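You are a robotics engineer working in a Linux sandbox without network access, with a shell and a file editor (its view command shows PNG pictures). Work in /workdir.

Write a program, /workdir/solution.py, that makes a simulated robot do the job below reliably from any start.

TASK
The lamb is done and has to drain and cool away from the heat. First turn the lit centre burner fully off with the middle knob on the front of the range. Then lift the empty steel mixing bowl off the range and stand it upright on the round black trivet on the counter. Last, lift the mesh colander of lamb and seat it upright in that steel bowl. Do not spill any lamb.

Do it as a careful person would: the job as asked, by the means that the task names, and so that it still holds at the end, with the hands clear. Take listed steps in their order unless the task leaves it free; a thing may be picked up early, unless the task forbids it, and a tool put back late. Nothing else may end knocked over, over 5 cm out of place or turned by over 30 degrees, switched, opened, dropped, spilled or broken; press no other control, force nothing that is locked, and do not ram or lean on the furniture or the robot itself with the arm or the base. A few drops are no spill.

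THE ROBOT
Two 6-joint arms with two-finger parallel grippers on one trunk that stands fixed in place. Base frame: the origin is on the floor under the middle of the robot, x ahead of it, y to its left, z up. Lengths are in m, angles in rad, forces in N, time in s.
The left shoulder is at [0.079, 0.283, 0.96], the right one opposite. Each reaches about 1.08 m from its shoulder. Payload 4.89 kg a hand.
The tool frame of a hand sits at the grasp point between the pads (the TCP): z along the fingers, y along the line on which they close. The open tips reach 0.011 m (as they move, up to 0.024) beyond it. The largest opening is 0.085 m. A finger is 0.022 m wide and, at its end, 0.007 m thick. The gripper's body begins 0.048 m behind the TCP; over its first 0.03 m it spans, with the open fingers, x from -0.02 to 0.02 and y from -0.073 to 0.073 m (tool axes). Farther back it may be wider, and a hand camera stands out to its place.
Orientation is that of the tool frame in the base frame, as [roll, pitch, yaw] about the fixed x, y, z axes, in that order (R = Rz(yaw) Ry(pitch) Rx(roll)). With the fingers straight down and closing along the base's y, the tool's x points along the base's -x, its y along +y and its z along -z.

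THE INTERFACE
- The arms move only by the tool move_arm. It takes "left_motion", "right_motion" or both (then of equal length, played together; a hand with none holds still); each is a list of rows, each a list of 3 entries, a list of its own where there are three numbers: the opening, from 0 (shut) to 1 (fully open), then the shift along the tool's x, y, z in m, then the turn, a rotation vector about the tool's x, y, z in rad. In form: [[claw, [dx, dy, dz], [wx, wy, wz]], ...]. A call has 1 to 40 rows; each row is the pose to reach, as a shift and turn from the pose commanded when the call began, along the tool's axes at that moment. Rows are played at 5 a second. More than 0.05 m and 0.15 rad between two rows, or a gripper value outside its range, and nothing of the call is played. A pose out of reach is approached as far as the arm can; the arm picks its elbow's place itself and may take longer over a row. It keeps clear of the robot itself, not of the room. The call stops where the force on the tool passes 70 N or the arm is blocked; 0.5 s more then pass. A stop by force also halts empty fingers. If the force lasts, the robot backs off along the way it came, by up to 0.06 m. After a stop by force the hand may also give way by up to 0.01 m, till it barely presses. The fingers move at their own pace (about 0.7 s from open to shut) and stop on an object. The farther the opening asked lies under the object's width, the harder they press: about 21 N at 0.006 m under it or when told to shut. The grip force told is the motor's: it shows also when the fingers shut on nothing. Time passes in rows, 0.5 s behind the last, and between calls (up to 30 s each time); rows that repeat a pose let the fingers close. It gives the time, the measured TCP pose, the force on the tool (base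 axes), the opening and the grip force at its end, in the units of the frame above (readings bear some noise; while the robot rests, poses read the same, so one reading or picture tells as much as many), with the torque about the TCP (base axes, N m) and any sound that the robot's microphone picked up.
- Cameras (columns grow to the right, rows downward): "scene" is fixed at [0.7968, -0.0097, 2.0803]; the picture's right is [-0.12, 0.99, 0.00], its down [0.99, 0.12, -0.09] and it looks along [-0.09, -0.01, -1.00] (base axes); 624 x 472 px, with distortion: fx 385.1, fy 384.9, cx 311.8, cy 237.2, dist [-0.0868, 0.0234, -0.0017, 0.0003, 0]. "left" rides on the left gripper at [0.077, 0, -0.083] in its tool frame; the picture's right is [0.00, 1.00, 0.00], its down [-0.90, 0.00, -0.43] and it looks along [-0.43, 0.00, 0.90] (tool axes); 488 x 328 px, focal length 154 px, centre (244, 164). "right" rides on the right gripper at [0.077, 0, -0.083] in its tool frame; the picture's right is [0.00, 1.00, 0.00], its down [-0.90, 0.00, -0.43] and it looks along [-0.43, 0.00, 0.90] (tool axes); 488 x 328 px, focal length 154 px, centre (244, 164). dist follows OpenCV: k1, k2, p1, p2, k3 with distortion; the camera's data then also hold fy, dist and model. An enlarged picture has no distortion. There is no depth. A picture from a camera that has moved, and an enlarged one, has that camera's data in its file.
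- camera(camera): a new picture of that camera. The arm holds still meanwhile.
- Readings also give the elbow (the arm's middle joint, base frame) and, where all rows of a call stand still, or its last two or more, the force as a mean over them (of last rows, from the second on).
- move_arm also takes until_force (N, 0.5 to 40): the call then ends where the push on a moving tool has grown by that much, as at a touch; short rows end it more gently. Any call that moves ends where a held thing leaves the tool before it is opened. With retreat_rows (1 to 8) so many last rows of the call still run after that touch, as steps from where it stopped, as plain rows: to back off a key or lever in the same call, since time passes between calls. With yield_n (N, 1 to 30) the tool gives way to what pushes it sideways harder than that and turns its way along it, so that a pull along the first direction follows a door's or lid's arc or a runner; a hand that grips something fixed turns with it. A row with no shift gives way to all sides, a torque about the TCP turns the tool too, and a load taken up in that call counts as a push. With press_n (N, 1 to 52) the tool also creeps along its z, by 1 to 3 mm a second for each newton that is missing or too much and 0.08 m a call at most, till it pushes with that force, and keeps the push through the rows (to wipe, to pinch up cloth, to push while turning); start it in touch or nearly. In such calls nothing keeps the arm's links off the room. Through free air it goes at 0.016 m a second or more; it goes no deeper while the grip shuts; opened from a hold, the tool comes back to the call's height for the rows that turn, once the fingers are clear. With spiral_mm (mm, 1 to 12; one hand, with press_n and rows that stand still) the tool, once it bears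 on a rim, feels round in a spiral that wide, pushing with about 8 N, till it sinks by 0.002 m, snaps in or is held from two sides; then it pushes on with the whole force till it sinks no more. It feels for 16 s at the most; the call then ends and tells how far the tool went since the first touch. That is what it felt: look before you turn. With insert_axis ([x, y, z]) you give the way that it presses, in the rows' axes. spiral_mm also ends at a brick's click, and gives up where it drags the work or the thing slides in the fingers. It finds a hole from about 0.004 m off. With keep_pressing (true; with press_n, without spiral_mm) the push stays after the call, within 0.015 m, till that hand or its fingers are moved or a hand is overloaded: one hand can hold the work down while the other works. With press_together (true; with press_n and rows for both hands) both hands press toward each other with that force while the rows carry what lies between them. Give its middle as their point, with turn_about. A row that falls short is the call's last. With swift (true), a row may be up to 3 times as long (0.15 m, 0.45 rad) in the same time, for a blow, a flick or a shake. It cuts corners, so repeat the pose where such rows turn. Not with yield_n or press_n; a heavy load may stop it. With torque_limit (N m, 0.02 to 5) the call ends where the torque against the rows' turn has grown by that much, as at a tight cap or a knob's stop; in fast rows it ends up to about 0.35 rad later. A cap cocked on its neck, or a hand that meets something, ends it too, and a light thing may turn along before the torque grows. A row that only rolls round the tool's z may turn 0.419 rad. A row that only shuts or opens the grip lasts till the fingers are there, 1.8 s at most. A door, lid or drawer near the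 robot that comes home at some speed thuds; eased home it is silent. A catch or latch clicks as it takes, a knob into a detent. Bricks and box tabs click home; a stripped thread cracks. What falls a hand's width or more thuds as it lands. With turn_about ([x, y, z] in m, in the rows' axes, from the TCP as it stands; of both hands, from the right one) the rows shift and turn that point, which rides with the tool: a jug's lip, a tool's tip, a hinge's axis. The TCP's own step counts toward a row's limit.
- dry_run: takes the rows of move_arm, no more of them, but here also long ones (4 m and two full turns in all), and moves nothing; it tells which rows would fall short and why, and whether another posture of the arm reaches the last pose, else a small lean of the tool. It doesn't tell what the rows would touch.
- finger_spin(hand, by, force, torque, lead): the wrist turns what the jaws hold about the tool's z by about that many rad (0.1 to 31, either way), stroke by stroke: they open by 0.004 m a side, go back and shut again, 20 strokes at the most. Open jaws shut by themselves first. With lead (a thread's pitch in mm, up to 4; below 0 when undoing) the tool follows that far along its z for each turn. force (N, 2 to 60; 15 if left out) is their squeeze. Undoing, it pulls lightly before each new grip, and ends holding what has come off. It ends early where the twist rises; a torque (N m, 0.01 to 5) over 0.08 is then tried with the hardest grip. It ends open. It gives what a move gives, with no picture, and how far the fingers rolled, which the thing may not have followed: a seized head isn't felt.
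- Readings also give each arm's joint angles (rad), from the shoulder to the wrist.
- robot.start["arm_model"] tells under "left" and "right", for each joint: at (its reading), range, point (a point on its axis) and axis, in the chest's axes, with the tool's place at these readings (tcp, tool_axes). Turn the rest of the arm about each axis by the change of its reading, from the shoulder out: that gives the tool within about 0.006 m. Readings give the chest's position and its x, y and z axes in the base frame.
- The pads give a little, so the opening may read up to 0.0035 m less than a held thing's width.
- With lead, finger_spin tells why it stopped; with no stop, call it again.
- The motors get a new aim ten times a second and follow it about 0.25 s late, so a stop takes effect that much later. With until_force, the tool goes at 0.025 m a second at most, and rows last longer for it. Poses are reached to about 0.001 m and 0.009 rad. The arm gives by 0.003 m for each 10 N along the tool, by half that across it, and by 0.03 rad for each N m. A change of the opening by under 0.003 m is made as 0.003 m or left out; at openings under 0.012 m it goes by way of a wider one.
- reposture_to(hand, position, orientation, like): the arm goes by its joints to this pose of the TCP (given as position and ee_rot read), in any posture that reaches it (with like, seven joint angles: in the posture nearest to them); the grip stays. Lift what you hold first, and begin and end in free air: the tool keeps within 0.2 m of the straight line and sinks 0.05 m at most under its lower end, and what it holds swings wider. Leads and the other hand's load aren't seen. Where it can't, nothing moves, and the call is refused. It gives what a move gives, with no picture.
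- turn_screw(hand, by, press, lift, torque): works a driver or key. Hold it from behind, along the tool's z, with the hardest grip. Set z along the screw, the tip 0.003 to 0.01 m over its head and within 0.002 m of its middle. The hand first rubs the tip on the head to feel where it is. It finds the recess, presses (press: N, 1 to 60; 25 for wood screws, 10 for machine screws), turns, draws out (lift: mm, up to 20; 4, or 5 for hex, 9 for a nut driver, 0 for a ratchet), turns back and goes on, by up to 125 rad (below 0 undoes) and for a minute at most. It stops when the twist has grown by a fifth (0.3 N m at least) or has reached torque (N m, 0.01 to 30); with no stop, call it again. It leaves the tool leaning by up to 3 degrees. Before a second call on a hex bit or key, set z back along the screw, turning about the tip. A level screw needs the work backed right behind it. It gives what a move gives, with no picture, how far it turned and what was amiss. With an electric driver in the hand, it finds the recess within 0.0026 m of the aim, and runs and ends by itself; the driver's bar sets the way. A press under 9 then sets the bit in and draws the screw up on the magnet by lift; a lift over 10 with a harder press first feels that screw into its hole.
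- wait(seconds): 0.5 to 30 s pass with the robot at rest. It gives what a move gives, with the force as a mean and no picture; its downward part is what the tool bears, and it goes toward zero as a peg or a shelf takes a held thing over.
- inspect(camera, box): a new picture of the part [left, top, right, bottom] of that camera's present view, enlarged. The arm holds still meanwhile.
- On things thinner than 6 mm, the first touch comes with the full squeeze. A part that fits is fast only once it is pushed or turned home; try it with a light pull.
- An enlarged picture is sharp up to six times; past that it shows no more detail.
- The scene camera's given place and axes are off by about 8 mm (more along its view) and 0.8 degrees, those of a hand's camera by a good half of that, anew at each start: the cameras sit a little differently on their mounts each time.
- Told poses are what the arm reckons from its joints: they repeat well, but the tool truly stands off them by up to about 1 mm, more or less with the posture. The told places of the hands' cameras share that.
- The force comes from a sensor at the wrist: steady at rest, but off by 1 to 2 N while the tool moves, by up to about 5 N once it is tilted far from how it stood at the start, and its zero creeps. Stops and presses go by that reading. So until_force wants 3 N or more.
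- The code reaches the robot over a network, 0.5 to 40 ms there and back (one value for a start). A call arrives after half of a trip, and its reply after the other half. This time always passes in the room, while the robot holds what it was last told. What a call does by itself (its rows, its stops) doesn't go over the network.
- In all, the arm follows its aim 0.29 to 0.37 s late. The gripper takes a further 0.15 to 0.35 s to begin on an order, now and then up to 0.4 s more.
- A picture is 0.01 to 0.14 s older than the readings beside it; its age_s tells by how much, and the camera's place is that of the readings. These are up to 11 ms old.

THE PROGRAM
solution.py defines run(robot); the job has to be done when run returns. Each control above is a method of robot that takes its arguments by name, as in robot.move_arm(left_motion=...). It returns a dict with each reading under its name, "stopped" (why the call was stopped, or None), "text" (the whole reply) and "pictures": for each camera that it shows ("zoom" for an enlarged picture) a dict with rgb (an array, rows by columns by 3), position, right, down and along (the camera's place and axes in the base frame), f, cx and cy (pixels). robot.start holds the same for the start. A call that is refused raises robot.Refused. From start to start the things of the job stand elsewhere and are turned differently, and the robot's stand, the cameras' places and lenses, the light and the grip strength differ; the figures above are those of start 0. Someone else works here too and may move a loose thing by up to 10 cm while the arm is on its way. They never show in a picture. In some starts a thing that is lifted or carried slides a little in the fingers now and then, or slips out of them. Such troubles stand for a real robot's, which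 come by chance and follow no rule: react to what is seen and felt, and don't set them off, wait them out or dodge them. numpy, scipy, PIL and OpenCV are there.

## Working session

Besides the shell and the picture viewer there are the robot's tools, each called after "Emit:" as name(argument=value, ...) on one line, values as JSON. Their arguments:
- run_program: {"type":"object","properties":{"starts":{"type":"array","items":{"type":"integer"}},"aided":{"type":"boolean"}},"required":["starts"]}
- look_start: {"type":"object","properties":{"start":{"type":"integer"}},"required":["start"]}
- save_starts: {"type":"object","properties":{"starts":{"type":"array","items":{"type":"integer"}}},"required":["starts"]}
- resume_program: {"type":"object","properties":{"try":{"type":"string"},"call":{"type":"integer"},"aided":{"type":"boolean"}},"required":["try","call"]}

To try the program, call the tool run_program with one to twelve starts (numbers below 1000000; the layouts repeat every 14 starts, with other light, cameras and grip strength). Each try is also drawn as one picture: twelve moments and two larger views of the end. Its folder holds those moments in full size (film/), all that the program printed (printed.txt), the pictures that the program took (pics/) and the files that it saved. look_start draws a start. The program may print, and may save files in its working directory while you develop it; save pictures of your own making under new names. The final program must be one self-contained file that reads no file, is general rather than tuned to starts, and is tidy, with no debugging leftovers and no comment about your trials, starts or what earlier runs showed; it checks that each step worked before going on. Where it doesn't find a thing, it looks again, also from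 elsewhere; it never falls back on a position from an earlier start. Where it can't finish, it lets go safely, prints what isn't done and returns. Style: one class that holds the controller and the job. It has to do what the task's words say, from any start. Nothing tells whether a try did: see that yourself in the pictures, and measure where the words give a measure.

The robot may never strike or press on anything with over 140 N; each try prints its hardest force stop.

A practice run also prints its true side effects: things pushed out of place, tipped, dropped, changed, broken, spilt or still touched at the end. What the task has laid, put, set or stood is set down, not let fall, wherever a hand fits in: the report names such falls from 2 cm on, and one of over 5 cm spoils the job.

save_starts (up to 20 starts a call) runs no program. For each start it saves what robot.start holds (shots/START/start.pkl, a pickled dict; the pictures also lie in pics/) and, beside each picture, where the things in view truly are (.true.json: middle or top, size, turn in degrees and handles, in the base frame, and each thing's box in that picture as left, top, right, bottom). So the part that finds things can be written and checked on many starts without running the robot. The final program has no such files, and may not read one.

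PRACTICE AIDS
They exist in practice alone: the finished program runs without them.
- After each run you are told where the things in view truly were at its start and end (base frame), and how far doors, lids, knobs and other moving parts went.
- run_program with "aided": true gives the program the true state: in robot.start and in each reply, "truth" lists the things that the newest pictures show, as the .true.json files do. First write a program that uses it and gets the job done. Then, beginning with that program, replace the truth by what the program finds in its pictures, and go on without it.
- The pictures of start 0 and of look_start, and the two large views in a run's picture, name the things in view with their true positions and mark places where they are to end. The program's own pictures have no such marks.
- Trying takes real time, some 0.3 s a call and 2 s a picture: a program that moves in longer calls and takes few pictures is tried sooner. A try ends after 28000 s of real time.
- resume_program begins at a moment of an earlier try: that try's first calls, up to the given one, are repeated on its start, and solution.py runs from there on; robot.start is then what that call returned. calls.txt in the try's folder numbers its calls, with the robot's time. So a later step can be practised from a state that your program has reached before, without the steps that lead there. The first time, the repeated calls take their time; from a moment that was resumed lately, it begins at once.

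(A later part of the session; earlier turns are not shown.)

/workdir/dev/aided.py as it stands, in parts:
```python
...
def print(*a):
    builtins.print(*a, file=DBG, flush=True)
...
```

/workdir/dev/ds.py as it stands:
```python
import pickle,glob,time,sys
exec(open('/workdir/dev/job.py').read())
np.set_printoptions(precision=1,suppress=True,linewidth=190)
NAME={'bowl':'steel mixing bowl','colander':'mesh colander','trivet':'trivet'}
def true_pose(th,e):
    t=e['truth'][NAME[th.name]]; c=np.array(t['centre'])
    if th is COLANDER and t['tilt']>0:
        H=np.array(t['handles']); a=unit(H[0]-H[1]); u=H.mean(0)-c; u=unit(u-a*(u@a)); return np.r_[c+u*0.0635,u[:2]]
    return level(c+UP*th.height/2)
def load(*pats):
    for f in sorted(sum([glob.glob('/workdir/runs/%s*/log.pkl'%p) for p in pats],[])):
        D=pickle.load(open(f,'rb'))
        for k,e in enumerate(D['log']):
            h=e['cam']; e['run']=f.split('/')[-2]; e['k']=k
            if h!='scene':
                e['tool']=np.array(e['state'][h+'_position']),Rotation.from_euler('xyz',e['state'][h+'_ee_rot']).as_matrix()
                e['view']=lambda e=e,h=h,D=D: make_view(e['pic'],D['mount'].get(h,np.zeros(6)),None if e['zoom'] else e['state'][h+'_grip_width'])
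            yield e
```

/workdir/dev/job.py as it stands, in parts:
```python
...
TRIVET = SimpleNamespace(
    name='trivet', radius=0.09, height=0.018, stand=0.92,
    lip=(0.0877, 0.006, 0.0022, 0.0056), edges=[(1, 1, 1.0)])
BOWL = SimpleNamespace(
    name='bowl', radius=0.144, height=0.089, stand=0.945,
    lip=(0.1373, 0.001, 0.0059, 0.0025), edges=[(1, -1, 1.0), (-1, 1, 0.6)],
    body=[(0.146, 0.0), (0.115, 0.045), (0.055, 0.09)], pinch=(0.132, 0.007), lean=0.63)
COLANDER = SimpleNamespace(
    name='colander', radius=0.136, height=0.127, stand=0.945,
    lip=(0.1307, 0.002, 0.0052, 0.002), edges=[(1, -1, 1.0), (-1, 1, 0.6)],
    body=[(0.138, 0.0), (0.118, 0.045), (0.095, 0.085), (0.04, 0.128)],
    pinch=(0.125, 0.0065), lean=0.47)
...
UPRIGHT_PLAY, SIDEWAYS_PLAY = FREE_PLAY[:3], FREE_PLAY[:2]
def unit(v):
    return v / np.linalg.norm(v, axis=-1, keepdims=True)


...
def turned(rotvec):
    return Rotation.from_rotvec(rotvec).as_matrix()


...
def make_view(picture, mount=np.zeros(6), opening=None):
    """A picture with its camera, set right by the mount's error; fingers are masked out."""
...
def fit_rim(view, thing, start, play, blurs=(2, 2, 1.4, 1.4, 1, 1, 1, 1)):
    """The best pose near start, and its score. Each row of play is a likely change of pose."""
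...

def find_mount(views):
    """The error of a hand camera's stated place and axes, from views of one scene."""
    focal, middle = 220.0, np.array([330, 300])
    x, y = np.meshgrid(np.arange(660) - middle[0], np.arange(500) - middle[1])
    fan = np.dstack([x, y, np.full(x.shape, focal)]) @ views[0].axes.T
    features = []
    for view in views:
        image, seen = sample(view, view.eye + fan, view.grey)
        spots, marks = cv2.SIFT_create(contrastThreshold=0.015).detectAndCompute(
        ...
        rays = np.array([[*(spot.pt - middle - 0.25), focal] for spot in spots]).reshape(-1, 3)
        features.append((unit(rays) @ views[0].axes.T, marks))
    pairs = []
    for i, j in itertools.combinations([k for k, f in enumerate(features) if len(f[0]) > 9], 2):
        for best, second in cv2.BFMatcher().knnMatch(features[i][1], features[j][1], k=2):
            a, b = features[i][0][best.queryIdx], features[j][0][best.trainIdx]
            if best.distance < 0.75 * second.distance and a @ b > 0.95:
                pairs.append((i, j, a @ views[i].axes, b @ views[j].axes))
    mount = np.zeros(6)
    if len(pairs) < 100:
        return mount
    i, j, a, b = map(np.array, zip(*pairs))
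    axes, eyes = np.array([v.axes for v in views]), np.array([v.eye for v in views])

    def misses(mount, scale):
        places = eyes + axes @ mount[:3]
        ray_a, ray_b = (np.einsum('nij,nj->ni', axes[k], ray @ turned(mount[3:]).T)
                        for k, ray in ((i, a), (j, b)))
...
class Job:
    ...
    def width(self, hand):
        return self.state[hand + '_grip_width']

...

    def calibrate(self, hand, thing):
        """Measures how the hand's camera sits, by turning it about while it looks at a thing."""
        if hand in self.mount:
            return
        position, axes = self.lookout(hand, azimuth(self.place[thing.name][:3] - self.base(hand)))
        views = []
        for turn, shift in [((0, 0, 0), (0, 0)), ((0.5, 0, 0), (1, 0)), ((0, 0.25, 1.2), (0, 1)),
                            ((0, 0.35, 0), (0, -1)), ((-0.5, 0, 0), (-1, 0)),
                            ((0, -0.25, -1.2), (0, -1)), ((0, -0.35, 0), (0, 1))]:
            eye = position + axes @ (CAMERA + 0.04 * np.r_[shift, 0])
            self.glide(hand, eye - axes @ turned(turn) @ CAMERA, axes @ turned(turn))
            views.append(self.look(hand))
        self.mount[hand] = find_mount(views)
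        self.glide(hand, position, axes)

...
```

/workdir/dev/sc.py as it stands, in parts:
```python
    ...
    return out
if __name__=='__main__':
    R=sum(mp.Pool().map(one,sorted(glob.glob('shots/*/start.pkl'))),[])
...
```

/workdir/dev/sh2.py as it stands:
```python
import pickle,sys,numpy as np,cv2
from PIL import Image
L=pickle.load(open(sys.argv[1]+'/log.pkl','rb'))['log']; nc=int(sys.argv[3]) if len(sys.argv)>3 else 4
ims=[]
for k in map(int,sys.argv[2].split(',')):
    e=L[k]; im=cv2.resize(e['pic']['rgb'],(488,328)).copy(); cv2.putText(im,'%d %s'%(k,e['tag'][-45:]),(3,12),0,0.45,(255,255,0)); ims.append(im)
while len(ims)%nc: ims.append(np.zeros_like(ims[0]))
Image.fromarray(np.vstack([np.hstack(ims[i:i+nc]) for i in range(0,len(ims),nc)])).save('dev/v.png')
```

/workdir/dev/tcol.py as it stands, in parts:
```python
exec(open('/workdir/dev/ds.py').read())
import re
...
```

View /workdir/runs/029_start30001/film.png

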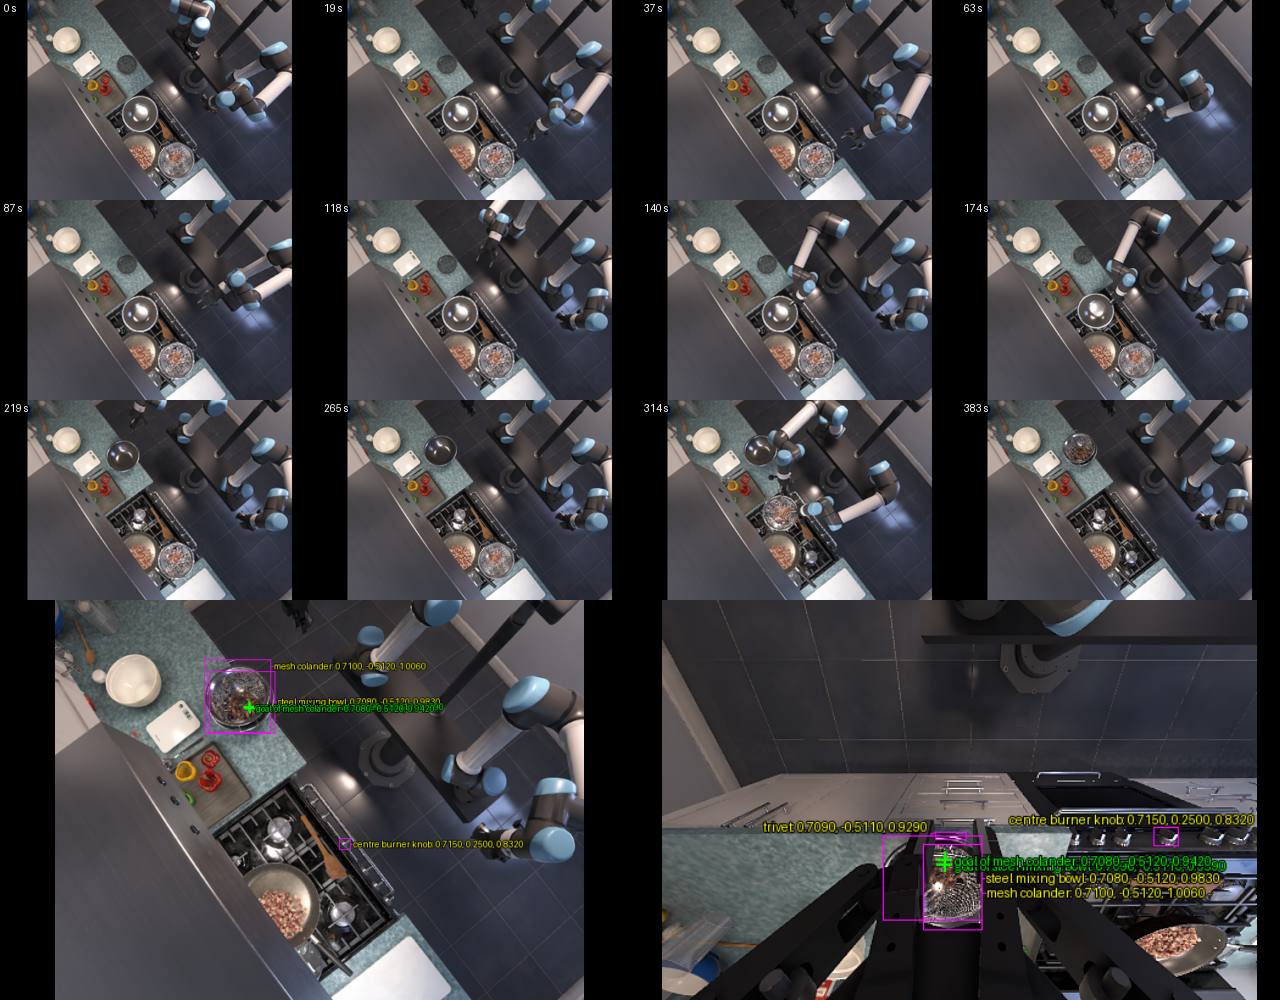

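```bash
cd /workdir && sed -n '/stand_bowl>sight/,$p' runs/029_start30003/dbg.txt | grep -v "find_rim \(bowl\|colander\) n=1 .*ERR" | cut -c1-200 | sed 's/watch>watch/watch/;s/deliver>deliver/deliver/' | head -120
```

```text
#90 t=121.7 pic 23 right stand_bowl>sight
     find_rim trivet n=1 [ 0.8155 -0.441   0.9316] lean 0.0 ERR [-3.5 -4.  -6.4] (tilt 0) score 0.86
     find_near trivet [ 0.8155 -0.441   0.9316] lean 0.0 ERR [-3.5 -4.  -6.4] (tilt 0) score 0.86
#93 t=127.1 pic 24 right stand_bowl>pick>sight
     find_near bowl [ 0.9347 -0.0259  1.0281] lean 0.0 ERR [-6.3 -4.9 -6.4] (tilt 0) score 0.88
#96 t=131.0 pic 25 right stand_bowl>pick>sight
     find_near bowl [ 0.9281 -0.0237  1.0325] lean 0.0 ERR [-12.9  -2.7  -2. ] (tilt 0) score 0.81
#102 t=139.7 pic 26 right stand_bowl>pick
     fit_held bowl [ 0.9346 -0.0381  1.0326] lean 5.2 ERR [  3.2 -12.4  -5.7] (tilt 5) score 0.70; believed score 0.04 shift [  7. -14.   0. -82. -39.]
     pick right bowl ease 0.67 bearing 0 roll 1 end 0 w 0.0104 empty 0.4
#105 t=142.1 pic 27 right stand_bowl>lift>watch
     fit_held bowl [ 0.9343 -0.0382  1.037 ] lean 2.3 ERR [  1.5 -11.5  -5.4] (tilt 1) score 0.82; believed score -0.00 shift [ -0.   0. -10.  79.  -0.]
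     watch right F [0.6, 2.9, -4.4] T [-0.3, 0.39, -0.27] w 0.0096 g 28.4 -> [ 0.9343 -0.0382  1.037 ] lean 2.3 ERR [  1.5 -11.5  -5.4] (tilt 1)
#108 t=145.3 pic 28 right stand_bowl>lift>watch
     fit_held bowl [ 0.9173 -0.0374  1.0813] lean 0.7 ERR [  5.8 -12.4  -8.2] (tilt 1) score 0.70; believed score 0.53 shift [ 4. -0. -3. -5. -2.]
     watch right F [0.9, 1.9, -4.2] T [-0.16, 0.43, -0.2] w 0.0096 g 28.5 -> [ 0.9173 -0.0374  1.0813] lean 0.7 ERR [  5.8 -12.4  -8.2] (tilt 1)
#112 t=149.4 pic 29 right clear_hands>put_back>lower>lower>watch
     fit_held bowl [ 0.9249 -0.0248  1.0503] lean 0.8 ERR [  2.1 -13.4  -5.2] (tilt 1) score 0.78; believed score 0.71 shift [-3. -1.  3.  8. 12.]
     watch right F [1.5, 2.4, -3.6] T [-0.24, 0.55, -0.22] w 0.0096 g 28.5 -> [ 0.9281 -0.0241  1.0475] lean 0.7 ERR [  5.6 -12.1  -8. ] (tilt 1)
#114 t=153.5 STOP clear_hands>put_back>lower>lower>move right stopped in row 12 (right hand): the force on the tool changed by as much as was asked; the commanded pose now lies on the row's line, as f
     lower miss -0.0058 F [1.4, 2.7, -1.8]
#124 t=170.8 pic 30 right stand_bowl>sight
     find_rim trivet n=1 [ 0.8237 -0.4362  0.9356] lean 0.0 ERR [ 4.7  0.8 -2.4] (tilt 0) score 0.89
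     find_near trivet [ 0.8237 -0.4362  0.9356] lean 0.0 ERR [ 4.7  0.8 -2.4] (tilt 0) score 0.89
#127 t=176.2 pic 31 right stand_bowl>pick>sight
     find_near bowl [ 0.9289 -0.0099  1.0318] lean 0.0 ERR [ 5.9  2.1 -2.7] (tilt 0) score 0.88
#130 t=180.0 pic 32 right stand_bowl>pick>sight
     find_near bowl [ 0.9272 -0.0095  1.034 ] lean 0.0 ERR [ 4.2  2.5 -0.5] (tilt 0) score 0.80
#136 t=189.7 pic 33 right stand_bowl>pick
     fit_held bowl [ 0.9272 -0.0117  1.0357] lean 0.7 ERR [1.5 1.8 0.2] (tilt 0) score 0.80; believed score 0.50 shift [  0.  -2.   2.  -6. -11.]
     pick right bowl ease 0.69 bearing 0 roll -1 end 0 w 0.0096 empty -0.4
DROP
#141 t=197.8 pic 34 right stand_bowl>lift>watch
     fit_held bowl [ 0.91   -0.0055  1.0546] lean 8.4 ERR [-25.4   7.1  18.6] (tilt 3) score 0.69; believed score 0.02 shift [  1.   6. -23. 170.  -3.]
     watch right F [1.6, 2.7, -0.3] T [-0.22, -0.1, -0.14] w 0.0127 g 29.7 -> [ 0.91   -0.0055  1.0546] lean 8.4 ERR [-25.4   7.1  18.6] (tilt 3)
#143 t=200.3 STOP clear_hands>put_back>lower>lower>carry right stopped in row 2 (right hand): the force on the tool changed by as much as was asked; the commanded pose now lies on the row's line, as f
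     lower miss 0.0282 F [2.6, 2.5, 2.4]
#152 t=216.3 pic 35 right stand_bowl>sight
     find_rim trivet n=1 [ 0.8146 -0.4402  0.9313] lean 0.0 ERR [-4.4 -3.2 -6.7] (tilt 0) score 0.89
     find_near trivet [ 0.8146 -0.4402  0.9313] lean 0.0 ERR [-4.4 -3.2 -6.7] (tilt 0) score 0.89
#155 t=220.9 pic 36 right stand_bowl>pick>sight
     find_near bowl [ 0.9457 -0.0208  1.0292] lean 0.0 ERR [-5.3 -2.8 -5.3] (tilt 0) score 0.84
#158 t=223.8 pic 37 right stand_bowl>pick>sight
     find_near bowl [ 0.9412 -0.018   1.0316] lean 0.0 ERR [-9.8 -0.  -2.9] (tilt 0) score 0.79
#164 t=232.5 pic 38 right stand_bowl>pick
     fit_held bowl [ 0.9425 -0.0303  1.0307] lean 4.5 ERR [ 0.9 -9.4 -6.7] (tilt 4) score 0.70; believed score 0.21 shift [  1. -12.  -1. -76. -21.]
     pick right bowl ease 0.41 bearing -20 roll 1 end -20 w 0.0099 empty -0.6
#167 t=235.3 pic 39 right stand_bowl>lift>watch
     fit_held bowl [ 0.945  -0.0322  1.0354] lean 3.1 ERR [  2.3 -10.2  -8.1] (tilt 2) score 0.72; believed score 0.00 shift [  2.  -1.  -8.  43. -18.]
     watch right F [1.2, 1.9, -4.0] T [-0.06, 0.45, -0.22] w 0.0096 g 28.3 -> [ 0.945  -0.0322  1.0354] lean 3.1 ERR [  2.3 -10.2  -8.1] (tilt 2)
#170 t=238.4 pic 40 right stand_bowl>lift>watch
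     fit_held bowl [ 0.924  -0.0311  1.0862] lean 0.3 ERR [ 1.1 -8.9 -6.3] (tilt 1) score 0.75; believed score 0.72 shift [-1.  1.  1.  5. -4.]
     watch right F [2.3, 2.3, -4.3] T [-0.11, 0.54, -0.3] w 0.0096 g 28.2 -> [ 0.9247 -0.032   1.0856] lean 0.5 ERR [  2.1 -10.   -6.9] (tilt 1)
#174 t=242.9 pic 41 right clear_hands>put_back>lower>lower>watch
     fit_held bowl [ 0.9423 -0.0185  1.0463] lean 0.2 ERR [  2.4 -11.5  -7.2] (tilt 2) score 0.79; believed score 0.76 shift [ 0. -0.  0. -1. -3.]
     watch right F [1.7, 1.8, -4.5] T [-0.06, 0.48, -0.21] w 0.0096 g 28.1 -> [ 0.942  -0.0181  1.046 ] lean 0.2 ERR [  2.1 -11.2  -7.5] (tilt 2)
#176 t=246.9 STOP clear_hands>put_back>lower>lower>move right stopped in row 11 (right hand): the force on the tool changed by as much as was asked; the commanded pose now lies on the row's line, as f
     lower miss -0.0038 F [1.7, 2.9, -3.0]
#186 t=265.3 pic 42 right stand_bowl>sight
     find_rim trivet n=1 [ 0.8238 -0.4371  0.9372] lean 0.0 ERR [ 4.8 -0.1 -0.8] (tilt 0) score 0.90
     find_near trivet [ 0.8238 -0.4371  0.9372] lean 0.0 ERR [ 4.8 -0.1 -0.8] (tilt 0) score 0.90
#189 t=270.0 pic 43 right stand_bowl>pick>sight
     find_near bowl [ 0.9436 -0.0074  1.0331] lean 0.0 ERR [ 5.6  0.6 -1.4] (tilt 0) score 0.91
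#192 t=273.0 pic 44 right stand_bowl>pick>sight
     find_near bowl [ 0.946  -0.0056  1.0338] lean 0.0 ERR [ 8.   2.4 -0.7] (tilt 0) score 0.86
#198 t=282.6 pic 45 right stand_bowl>pick
     fit_held bowl [ 0.9432 -0.0066  1.0386] lean 0.3 ERR [-0.9  3.5  2.1] (tilt 0) score 0.78; believed score 0.26 shift [-3. -1.  5.  3. -4.]
     pick right bowl ease 0.48 bearing -20 roll -1 end -20 w 0.0096 empty -0.9
#201 t=285.8 pic 46 right stand_bowl>lift>watch
     fit_held bowl [ 0.9399 -0.0094  1.0553] lean 0.3 ERR [-2.9  0.7  1.8] (tilt 0) score 0.66; believed score 0.59 shift [-2. -3.  0.  4. -1.]
     watch right F [1.8, 2.5, -4.3] T [-0.13, 0.49, -0.28] w 0.0096 g 27.6 -> [ 0.942  -0.0063  1.0551] lean 0.6 ERR [-0.6  3.7  1.6] (tilt 0)
#204 t=288.6 pic 47 right stand_bowl>lift>watch
     fit_held bowl [ 0.919  -0.011   1.0853] lean 0.0 ERR [-5.  -2.   3.8] (tilt 0) score 0.59; believed score 0.52 shift [-3. -5.  2. 10.  1.]
     watch right F [1.5, 1.9, -4.6] T [-0.05, 0.42, -0.23] w 0.0096 g 27.9 -> [ 0.9223 -0.0059  1.0835] lean 0.6 ERR [-1.3  3.1  2. ] (tilt 0)
#207 t=292.1 pic 48 right stand_bowl>deliver>travel>watch
     fit_held bowl [ 0.8903 -0.1545  1.0837] lean 1.3 ERR [-0.3 -2.4  0.2] (tilt 1) score 0.34; believed score 0.42 shift [ 0. -5. -1.  3. 17.]
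     watch right F [1.4, 2.3, -4.4] T [-0.09, 0.43, -0.24] w 0.0096 g 27.8 -> [ 0.8899 -0.1498  1.085 ] lean 0.7 ERR [-0.6  3.   1.5] (tilt 1)
#210 t=295.7 pic 49 right stand_bowl>deliver>travel>watch
     fit_held bowl [ 0.8554 -0.3016  1.0824] lean 1.6 ERR [-2.3 -5.7 -0.1] (tilt 1) score 0.62; believed score 0.41 shift [-1. -7. -2.  3. 22.]
     watch right F [1.5, 3.0, -4.5] T [-0.19, 0.45, -0.31] w 0.0096 g 28.1 -> [ 0.8554 -0.3016  1.0824] lean 1.6 ERR [-2.3 -5.7 -0.1] (tilt 1)
#213 t=299.1 pic 50 right stand_bowl>deliver>travel>watch
     fit_held bowl [ 0.8272 -0.4345  1.0836] lean 1.7 ERR [ 0.7 -3.7  0.1] (tilt 1) score 0.63; believed score 0.59 shift [ 3.  2. -0. -1. -0.]
     watch right F [1.4, 1.8, -4.1] T [-0.06, 0.46, -0.22] w 0.0096 g 28.6 -> [ 0.8245 -0.4367  1.0839] lean 1.7 ERR [-2.  -5.9  0.4] (tilt 1)
     find_rim trivet n=1 [ 0.8258 -0.4363  0.9372] lean 0.0 ERR [ 6.8  0.7 -0.8] (tilt 0) score 0.81
#217 t=303.9 pic 51 right stand_bowl>deliver>lower>lower>watch
     fit_held bowl [ 0.8267 -0.434   1.0413] lean 1.7 ERR [-0.6 -3.1 -0.2] (tilt 1) score 0.74; believed score 0.68 shift [ 1.  2. -0. -5. -2.]
     watch right F [1.5, 2.5, -4.0] T [-0.13, 0.48, -0.26] w 0.0096 g 27.7 -> [ 0.8255 -0.4362  1.0417] lean 1.7 ERR [-2.  -5.4  0.2] (tilt 1)
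#219 t=307.2 STOP stand_bowl>deliver>lower>lower>move right stopped in row 8 (right hand): the force on the tool changed by as much as was asked; the commanded pose now lies on the row's line,
     lower miss 0.0020 F [1.4, 2.7, -2.2]
#226 t=315.9 pic 52 right stand_bowl>deliver>sight
     find_near bowl [ 0.8335 -0.4318  1.0271] lean 0.0 ERR [ 5.5  1.2 -0.4] (tilt 0) score 0.74
#229 t=321.2 pic 53 scene seat_colander
     find_handles 89
#232 t=329.0 pic 54 left seat_colander>hand_over>pick>sight
     find_near colander [0.9305 0.4279 1.0744] lean 0.0 ERR [-0.5 -1.1  1.9] (tilt 0) score 0.72
#235 t=332.1 pic 55 left seat_colander>hand_over>pick>sight
     find_near colander [0.9303 0.4283 1.074 ] lean 0.0 ERR [-0.7 -0.7  1.5] (tilt 0) score 0.76
#241 t=340.9 pic 56 left seat_colander>hand_over>pick
     fit_held colander [0.9282 0.4258 1.075 ] lean 1.6 ERR [-1.6  0.2  2.5] (tilt 1) score 0.73; believed score 0.47 shift [ -2.  -2.   1. -18. -21.]
     pick left colander ease 0.48 bearing -36 roll -1 end -36 w 0.0109 empty -1.1
#244 t=343.3 pic 57 left seat_colander>hand_over>lift>watch
     fit_held colander [0.9291 0.4279 1.0901] lean 1.4 ERR [-1.2  3.2  2.7] (tilt 1) score 0.65; believed score 0.64 shift [ 1.  2. -0. 10.  0.]
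     watch left F [1.6, 0.7, -4.5] T [0.11, 0.48, -0.09] w 0.0109 g 26.9 -> [0.9279 0.4255 1.0903] lean 1.8 ERR [-1.8  0.9  2.8] (tilt 1)
#247 t=347.0 pic 58 left seat_colander>hand_over>lift>watch
     fit_held colander [0.9092 0.4257 1.1721] lean 1.6 ERR [0.2 0.3 2.6] (tilt 1) score 0.70; believed score 0.41 shift [ 2. -0. -0. 10. -6.]
     watch left F [1.9, 0.2, -4.7] T [0.17, 0.5, -0.08] w 0.0109 g 27.5 -> [0.9092 0.4257 1.1721] lean 1.6 ERR [0.2 0.3 2.6] (tilt 1)
#250 t=350.6 pic 59 left seat_colander>hand_over>travel>watch
     fit_held colander [0.9116 0.276  1.1728] lean 1.4 ERR [-0.2  1.5  3.3] (tilt 1) score 0.57; believed score 0.51 shift [ 0.  1.  1. 12.  0.]
     watch left F [1.0, -0.2, -4.0] T [0.24, 0.44, -0.01] w 0.0109 g 27.4 -> [0.9112 0.2754 1.1721] lean 1.6 ERR [0.2 1.  2.6] (tilt 1)
#253 t=354.1 pic 60 left seat_colander>hand_over>travel>watch
     fit_held colander [0.9164 0.1259 1.1727] lean 1.1 ERR [-0.  -0.   3.2] (tilt 1) score 0.55; believed score 0.47 shift [ 1. -0.  0.  7.  3.]
     watch left F [1.1, -0.2, -4.0] T [0.23, 0.47, -0.02] w 0.0109 g 27.2 -> [0.9157 0.1262 1.1725] lean 1.5 ERR [-0.2  0.5  3.1] (tilt 1)
#256 t=357.9 pic 61 left seat_colander>hand_over>travel>watch
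     fit_held colander [ 0.9217 -0.0233  1.17  ] lean 1.6 ERR [3.3 1.3 2.5] (tilt 1) score 0.50; believed score 0.41 shift [ 3. -0. -1. -2. -2.]
     watch left F [0.6, -0.2, -4.1] T [0.24, 0.4, 0.0] w 0.0109 g 27.1 -> [ 0.9187 -0.0231  1.1709] lean 1.4 ERR [0.3 1.4 3.4] (tilt 1)
#259 t=363.1 pic 62 left seat_colander>hand_over>watch
     fit_held colander [ 0.92   -0.0225  1.0845] lean 1.4 ERR [1.1 2.  4. ] (tilt 1) score 0.63; believed score 0.52 shift [ 2.  1.  1.  8. -1.]
     watch left F [1.9, 0.2, -5.0] T [0.13, 0.49, -0.06] w 0.0109 g 26.9 -> [ 0.9184 -0.0236  1.0838] lean 1.4 ERR [0.1 0.8 3.4] (tilt 1)
#262 t=368.9 pic 63 right seat_colander>hand_over>pick>sight
     find_near colander [ 0.9166 -0.03    1.078 ] lean 1.4 ERR [-3.  -5.6 -2.5] (tilt 1) score 0.74
```

```bash
cd /workdir && grep find_mount runs/029_start3000*/dbg.txt; python dev/sm.py 029 | cut -c1-110; python dev/sh2.py runs/029_start30003 16,17,18,19,20,21,22,25 4
```

```text
runs/029_start30000/dbg.txt:     find_mount [ 0.8  4.7 -4.   2.3  8.1  5.5]
runs/029_start30000/dbg.txt:     find_mount [ 6.8  2.9  1.8  2.7 -4.  -3. ]
runs/029_start30001/dbg.txt:     find_mount [ 0.2  0.5  2.3  1.1 -8.2 -3.9]
runs/029_start30001/dbg.txt:     find_mount [ 3.2  1.3 -7.5  3.9  4.4  2.5]
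runs/029_start30002/dbg.txt:     find_mount [-0.5  0.  -0.6 14.5 -5.8 -1.7]
runs/029_start30002/dbg.txt:     find_mount [  0.1  -0.2  -0.2 -10.1   1.4  -0. ]
runs/029_start30003/dbg.txt:     find_mount [ 0.1 -1.4  1.1 -7.5 -8.9  3.8]
runs/029_start30003/dbg.txt:     find_mount [ 5.1 -2.9 10.  -9.1 -7.1 -2.5]
runs/029_start30004/dbg.txt:     find_mount [-2.5 -0.6 -8.2 10.4 -2.7 -2.3]
runs/029_start30004/dbg.txt:     find_mount [-1.2  0.9 -8.3  9.1  7.  -6.8]
runs/029_start30005/dbg.txt:     find_mount [-1.9  1.8 -5.  -1.5 -2.2 -7.9]
runs/029_start30005/dbg.txt:     find_mount [-2.1  1.1  7.9  2.  10.7  2.4]
runs/029_start30006/dbg.txt:     find_mount [-3.4 -0.   4.1  3.5  2.3 -1.9]
runs/029_start30006/dbg.txt:     find_mount [ 2.4 -1.9  3.4 -6.9  6.6 -3.1]
runs/029_start30007/dbg.txt:     find_mount [ 4.5  3.5 -2.5  2.8 -6.2  0.5]
runs/029_start30007/dbg.txt:     find_mount [-0.5 -0.9 -3.3 -3.3  0.7 -4.5]
029_start30000 sight xy3 z-3..2 t0 held xy19 z0..14 t4 minsc 0.53 r-bow b60 w7.6 miss18 r-bow b40 w7.6 miss5 r
029_start30001 sight xy4 z-4..2 t1 held xy69 z-1..61 t19 minsc 0.33 r-bow b0 w9.2 NONE(trivet r>travel>watch>w
029_start30002 sight xy7 z-4..1 t1 held xy14 z-3..5 t4 minsc 0.53 r-bow b0 w9.3 miss10 l-col b-36 w10.7 r-col 
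029_start30003 sight xy13 z-7..2 t1 held xy26 z-8..19 t3 minsc 0.34 r-bow b0 w10.4 miss-6 r-bow b0 w9.6 miss28
029_start30004 sight xy5 z-2..1 t0 held xy19 z-1..13 t4 minsc 0.55 r-bow b0 w9.1 miss3 l-col b-36 w11.2 miss10
029_start30005 sight xy8 z-4..6 t13 held xy5 z-3..1 t11 minsc 0.52 r-bow b0 w9.2 miss5 l-col b-36 w10.3 NONE(c
029_start30006 sight xy28 z-1..18 t6 held xy16 z-1..16 t12 minsc 0.11 r-bow b0 w9.3 miss-1 l-col b-36 w10.5 r-
029_start30007 sight xy5 z-1..4 t0 held xy3 z0..2 t1 minsc 0.48 r-bow b0 w9.4 miss3 l-col b-15 w10.8 miss-0 EN
```

View /workdir/dev/v.png

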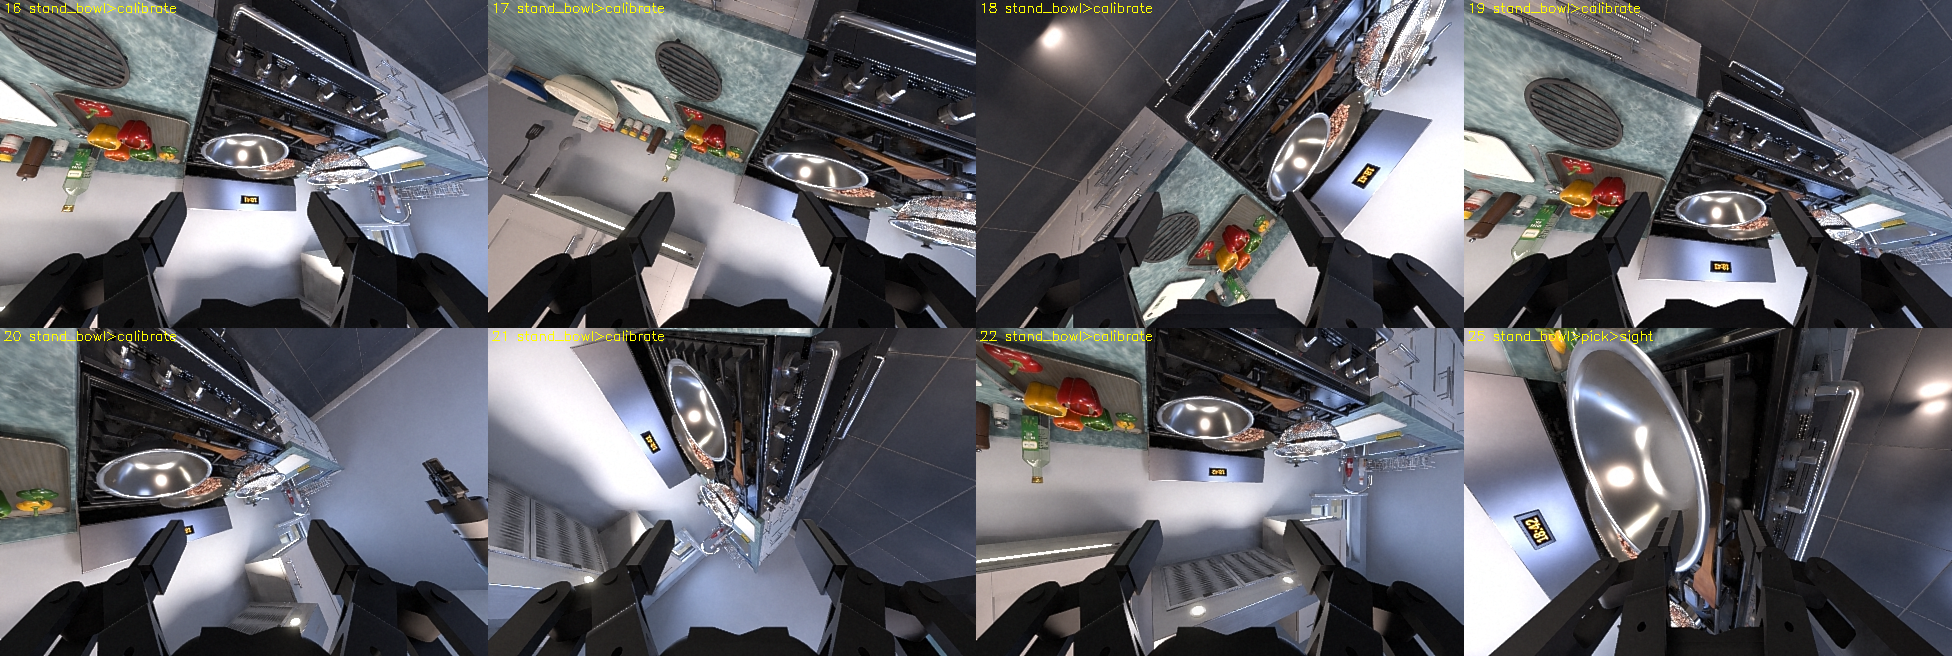

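```bash
cd /workdir && cat > dev/mt.py <<'EOF'
# collects calibration pairs + a truth-based mount per run/hand
exec(open('/workdir/dev/ds.py').read())
import multiprocessing as mp, os, re
from scipy.optimize import minimize
cv2.setNumThreads(1)
src=open('/workdir/dev/job.py').read()
f=src[src.index('def find_mount'):src.index('    mount = np.zeros(6)\n    if len(pairs)')].replace('find_mount','get_pairs')+'    return pairs\n'
exec(f)
def one(run):
    E=list(load(run)); E=[e for e in E if e['run']==run]; out=[]
    for h in ('left','right'):
        cal=[make_view(e['pic'],np.zeros(6),e['state'][h+'_grip_width']) for e in E if e['cam']==h and 'calibrate' in e['tag']]
        if not cal: continue
        obs=[]
        for e in E:
            if e['cam']!=h or e['zoom'] or not e['tag'].endswith('sight'): continue
            th=COLANDER if e['tag'].startswith('seat') else (TRIVET if e['tag']=='stand_bowl>sight' else BOWL)
            t=e['truth'].get(NAME[th.name])
            if t is None or t['tilt']>0: continue
            obs.append((th,true_pose(th,e),e['pic'],e['state'][h+'_grip_width']))
        out.append(dict(run=run,hand=h,pairs=get_pairs(cal),axes=np.array([v.axes for v in cal]),eyes=np.array([v.eye for v in cal]),obs=obs,found=pickle.load(open('/workdir/runs/%s/log.pkl'%run,'rb'))['mount'][h]))
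    return out
if __name__=='__main__':
    runs=sorted(os.path.basename(d) for p in ('014','017','018','019','029') for d in glob.glob('/workdir/runs/%s_*'%p))
    R=sum(mp.Pool(2).map(one,runs),[]); pickle.dump(R,open('/workdir/dev/mt.pkl','wb'))
    print([(r['run'][4:],r['hand'][0],len(r['pairs']),len(r['obs'])) for r in R])
EOF
time python dev/mt.py
cat > dev/mt2.py <<'EOF'
exec(open('/workdir/dev/ds.py').read())
R=pickle.load(open('dev/mt.pkl','rb'))
def prob(r):
    i, j, a, b = map(np.array, zip(*r['pairs'])); axes,eyes=r['axes'],r['eyes']
    def misses(mount, scale):
        places = eyes + axes @ mount[:3]
        ray_a, ray_b = (np.einsum('nij,nj->ni', axes[k], ray @ turned(mount[3:]).T) for k, ray in ((i, a), (j, b)))
        normal = np.cross(unit(places[i] - places[j]), ray_a + ray_b)
        miss = (normal * (ray_a - ray_b)).sum(1) / np.maximum(np.linalg.norm(normal, axis=1), 0.3)
        return np.r_[miss / scale, mount[:3] / 0.01, mount[3:] / 0.02]
    return misses,i,j
def errs(r,m):
    out=[]
    for th,p,pic,w in r['obs']:
        th={'bowl':BOWL,'colander':COLANDER,'trivet':TRIVET}[th.name]
        v=make_view(pic,m,w); q,s=fit_rim(v,th,p,UPRIGHT_PLAY); out.append((q-p)[:3]*1000)
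    return np.array(out)
if __name__=='__main__':
  for r in R:
    if '30003' in r['run'] or '30002' in r['run']:
        misses,i,j=prob(r); print(r['run'],r['hand'],len(i),r['found']*1000,'cost',np.log1p(misses(r['found'],0.0012)**2).sum())
        M=np.zeros((7,7),int); np.add.at(M,(i,j),1); print(M[np.triu_indices(7,1)])
        res=misses(r['found'],0.001)[:-6]; print(np.array([np.median(res[(i==a)&(j==b)]) if M[a,b] else 0 for a,b in zip(*np.triu_indices(7,1))]))
        print('  errs',np.abs(errs(r,r['found'])).max(0),'zero',np.abs(errs(r,np.zeros(6))).max(0))
        rng=np.random.default_rng(0)
        for k in range(5):
            m=rng.normal(size=6)*0.005
            for scale in (0.003,0.0012): m=least_squares(misses,m,loss='cauchy',x_scale=0.005,args=(scale,)).x
            print('   ',m*1000,np.log1p(misses(m,0.0012)**2).sum())
EOF
python dev/mt2.py
```

```text
[('start0', 'l', 1917, 2), ('start0', 'r', 2272, 5), ('start12', 'l', 1463, 0), ('start12', 'r', 1610, 14), ('start25', 'l', 1074, 2), ('start25', 'r', 2158, 5), ('start5', 'l', 1407, 3), ('start5', 'r', 2071, 4), ('start1', 'l', 1933, 2), ('start1', 'r', 1678, 5), ('start12', 'l', 1476, 0), ('start12', 'r', 1587, 7), ('start2', 'l', 1795, 2), ('start2', 'r', 2285, 5), ('start3', 'l', 1862, 2), ('start3', 'r', 2238, 5), ('start4', 'l', 1127, 3), ('start4', 'r', 1631, 7), ('start6', 'l', 1592, 2), ('start6', 'r', 2340, 5), ('start7', 'l', 1188, 2), ('start7', 'r', 2433, 5), ('start8', 'l', 1460, 2), ('start8', 'r', 2163, 5), ('start1', 'l', 1841, 2), ('start1', 'r', 1732, 5), ('start10', 'l', 1607, 2), ('start10', 'r', 2431, 5), ('start11', 'l', 966, 2), ('start11', 'r', 2161, 5), ('start13', 'l', 1113, 2), ('start13', 'r', 2559, 7), ('start3', 'l', 1888, 2), ('start3', 'r', 2093, 5), ('start4003',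 'l', 1346, 2), ('start4003', 'r', 2260, 7), ('start5004', 'l', 1842, 2), ('start5004', 'r', 2347, 5), ('start9', 'l', 1270, 2), ('start9', 'r', 2415, 7), ('start0', 'l', 1832, 3), ('start0', 'r', 2224, 7), ('start1', 'l', 1860, 3), ('start1', 'r', 1747, 7), ('start10', 'l', 1569, 3), ('start10', 'r', 2300, 9), ('start11', 'l', 988, 3), ('start11', 'r', 2221, 7), ('start12', 'l', 1471, 0), ('start12', 'r', 1523, 10), ('start5', 'l', 1358, 4), ('start5', 'r', 2069, 6), ('start30000', 'l', 1878, 0), ('start30000', 'r', 1556, 10), ('start30001', 'l', 1786, 2), ('start30001', 'r', 2617, 7), ('start30002', 'l', 1379, 2), ('start30002', 'r', 2056, 5), ('start30003', 'l', 1463, 2), ('start30003', 'r', 2524, 13), ('start30004', 'l', 1070, 4), ('start30004', 'r', 2128, 7), ('start30005', 'l', 1983, 2), ('start30005', 'r', 2246, 5), ('start30006', 'l', 1434, 2), ('start30006', 'r', 2262, 10), ('start30007', 'l', 1553, 3), ('start30007', 'r', 2147, 12)]
029_start30002 left 1379 [-0.5  0.  -0.6 14.5 -5.8 -1.7] cost 2605.032156599432
[121  75 194  83  81 154  38  56  24  34  41  48  38  34  78  48  93  38  44  37  20]
[ 0.5  0.6  0.3 -0.5 -0.7  0.5  1.7 -0.3  1.4 -0.4 -0.  -0.1 -0.5 -1.2  1.9 -0.  -1.1  0.8 -0.7 -0.1 -0.3]
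  errs [3.3 1.  1.3] zero [7.4 4.9 3.8]
    [-1.5 -0.8 -0.8 13.2 -4.  -0.5] 2571.087523071048
    [-1.5 -0.8 -0.8 13.2 -4.  -0.5] 2571.0875230704105
    [-0.8  1.5 -0.2 18.  -4.6 -2.9] 2496.848992381627
    [-0.8  1.5 -0.2 18.  -4.6 -2.9] 2496.848992356551
    [-0.8  1.5 -0.2 18.  -4.6 -2.9] 2496.8489929444922
029_start30002 right 2056 [  0.1  -0.2  -0.2 -10.1   1.4  -0. ] cost 5110.15506811831
[236  71 272 128  98 274  45 137  39  27  85  30  39  55 105  71  76  67  83  72  46]
[-0.9 -2.9  0.1 -0.5 -3.   0.6 -1.9 -0.9 -0.2 -0.4 -0.3 -5.7  1.6 -2.5 -0.8 -1.   1.4 -2.7 -0.1 -0.2 -1.5]
  errs [6.8 2.1 2.2] zero [6.2 4.  2.3]
    [-6.9  1.7 -0.2 -7.3 10.   3.9] 4381.654260591186
    [-6.9  1.7 -0.2 -7.3 10.   3.9] 4381.65426059657
    [-6.9  1.7 -0.2 -7.3 10.   3.9] 4381.6542605909735
    [-6.9  1.7 -0.2 -7.3 10.   3.9] 4381.654260591121
    [-6.4  3.   0.3 -4.8  9.2  4. ] 4420.553130331111
029_start30003 left 1463 [ 0.1 -1.4  1.1 -7.5 -8.9  3.8] cost 2896.980305037926
[118  81 187 101  77 147  54  64  30  34  56  40  42  51  67  49  69  38  60  65  33]
[-1.5  0.1 -0.4  0.4 -0.2  0.5 -0.1 -1.6  0.6 -0.3 -1.  -2.3  0.7 -1.   0.7  0.2  0.3 -1.3  0.7  0.2  0.6]
  errs [0.6 1.1 1.8] zero [2.4 0.6 4.9]
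    [-0.1 -0.8  1.2 -6.4 -8.6  4. ] 2863.6828608268925
    [ 0.1 -1.4  1.1 -7.5 -8.9  3.8] 2896.9803050326686
    [ 0.  -1.   1.2 -6.9 -8.8  3.9] 2861.123075109169
    [ 0.1 -0.9  1.2 -6.7 -8.9  3.8] 2852.4681893866477
    [-0.2 -1.4  1.1 -7.5 -8.5  4.1] 2886.65419550025
029_start30003 right 2524 [ 5.1 -2.9 10.  -9.1 -7.1 -2.5] cost 5772.81414685281
[326 116 338 171 110 299  59 175  37  35 110  31  56  76 107  91  58  96  76 105  52]
[ 0.2 -6.9  0.4 -0.2 -1.9  0.1 -3.8 -1.  -0.9 -2.3 -0.4 -6.6 -3.5 -5.   0.8 -1.7  0.9  0.3  1.4  0.7 -2.6]
  errs [8.2 4.9 7. ] zero [10.1  9.2  6.9]
    [-2.3  1.7 10.7 -4.1 -0.7  1.5] 4571.467727265379
    [-2.3  1.7 10.7 -4.1 -0.7  1.5] 4571.467727265752
    [-2.3  1.7 10.7 -4.1 -0.7  1.5] 4571.467727265395
    [-2.3  1.7 10.7 -4.1 -0.7  1.5] 4571.467727265358
    [-2.3  1.7 10.7 -4.1 -0.7  1.5] 4571.467727265641
real	0m46.286s
user	1m19.472s
sys	0m4.206s
```

```bash
cd /workdir && cat > dev/mt3.py <<'EOF'
exec(open('/workdir/dev/mt2.py').read().split("if __name__")[0])
import multiprocessing as mp
cv2.setNumThreads(1)
def one(r):
    r2=dict(r); r2['pairs']=[p for p in r['pairs'] if np.linalg.norm(r['eyes'][p[0]]-r['eyes'][p[1]])>0.02]
    misses,i,j=prob(r2); sols=[]; rng=np.random.default_rng(0)
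    for k in range(4):
        m=rng.normal(size=6)*0.006*(k>0)
        for scale in (0.01,0.003,0.0012): m=least_squares(misses,m,loss='cauchy',x_scale=0.005,args=(scale,)).x
        sols.append(m)
    sols=np.array(sols); spread=np.ptp(sols,axis=0).max()*1000
    if not r['obs']: return None
    ea,eb=errs(r,r['found']),errs(r,sols[0])
    return r['run'],r['hand'],spread,np.abs(sols[0]-r['found']).max()*1000,np.sqrt((ea**2).sum(1).mean()),np.sqrt((eb**2).sum(1).mean()),np.median(abs(misses(sols[0],0.001)))
O=[o for o in mp.Pool(2).map(one,R) if o]
for o in O:
    if o[3]>2.5 or o[2]>0.5 or o[5]>3.5: print(o[0],o[1],np.array(o[2:]))
A=np.array([o[2:] for o in O]); print(np.percentile(A,[50,90,100],axis=0))
EOF
time python dev/mt3.py
```

```text
014_start12 right [0.  4.2 4.9 4.5 1.7]
014_start25 left [ 0.  17.7  5.2  2.5  1.7]
014_start5 left [0.  7.8 6.6 5.3 1.8]
014_start5 right [0.  3.1 3.3 2.9 1.5]
017_start1 left [0.  3.4 3.6 3.4 1.3]
017_start3 left [0.  3.1 2.6 2.9 1.2]
017_start6 left [0.  1.  3.9 3.6 1.4]
017_start8 right [0.  4.4 2.1 2.1 1.6]
018_start1 right [0.  3.4 2.6 3.  1.7]
018_start10 right [0.  4.5 3.8 2.6 1.3]
018_start11 left [0.  5.2 3.4 3.2 1.5]
018_start11 right [0.  6.4 2.8 3.8 1.6]
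018_start13 left [0.  4.2 2.2 3.  1.8]
018_start13 right [0.  5.2 3.4 3.4 1.3]
018_start3 left [0.  3.5 2.4 3.  1.2]
018_start4003 left [0.  5.3 3.3 2.6 1.6]
018_start4003 right [0.  3.2 3.7 3.1 1.5]
018_start5004 right [0.  3.  2.  2.4 1.7]
019_start0 left [0.  0.8 4.9 4.7 1.1]
019_start0 right [0.  4.9 2.1 2.8 1.3]
019_start1 left [0.  3.5 4.2 4.  1.3]
019_start10 right [0.  5.4 3.7 3.  1.3]
019_start11 left [0.  3.2 2.4 3.3 1.5]
019_start11 right [0.  6.9 4.  3.  1.5]
019_start12 right [0.  3.6 4.2 2.9 1.7]
019_start5 left [0.  0.7 3.9 3.9 1.9]
019_start5 right [0.  3.1 2.9 1.8 1.6]
029_start30001 left [ 0.  11.   3.7  2.9  1.3]
029_start30002 left [0.  3.1 2.7 3.3 1.5]
029_start30002 right [0.  9.  5.8 2.  1.7]
029_start30003 right [0.  7.2 7.5 3.3 1.3]
029_start30004 left [0.  4.5 3.2 3.4 1.9]
029_start30005 left [0.  2.8 2.8 3.3 1.1]
029_start30006 right [0.  2.1 4.  3.6 1.5]
[[ 0.   2.2  2.8  2.9  1.5]
 [ 0.   6.1  4.2  3.6  1.8]
 [ 0.  17.7  7.5  5.3  1.9]]
real	0m36.529s
user	1m10.880s
sys	0m0.411s
```

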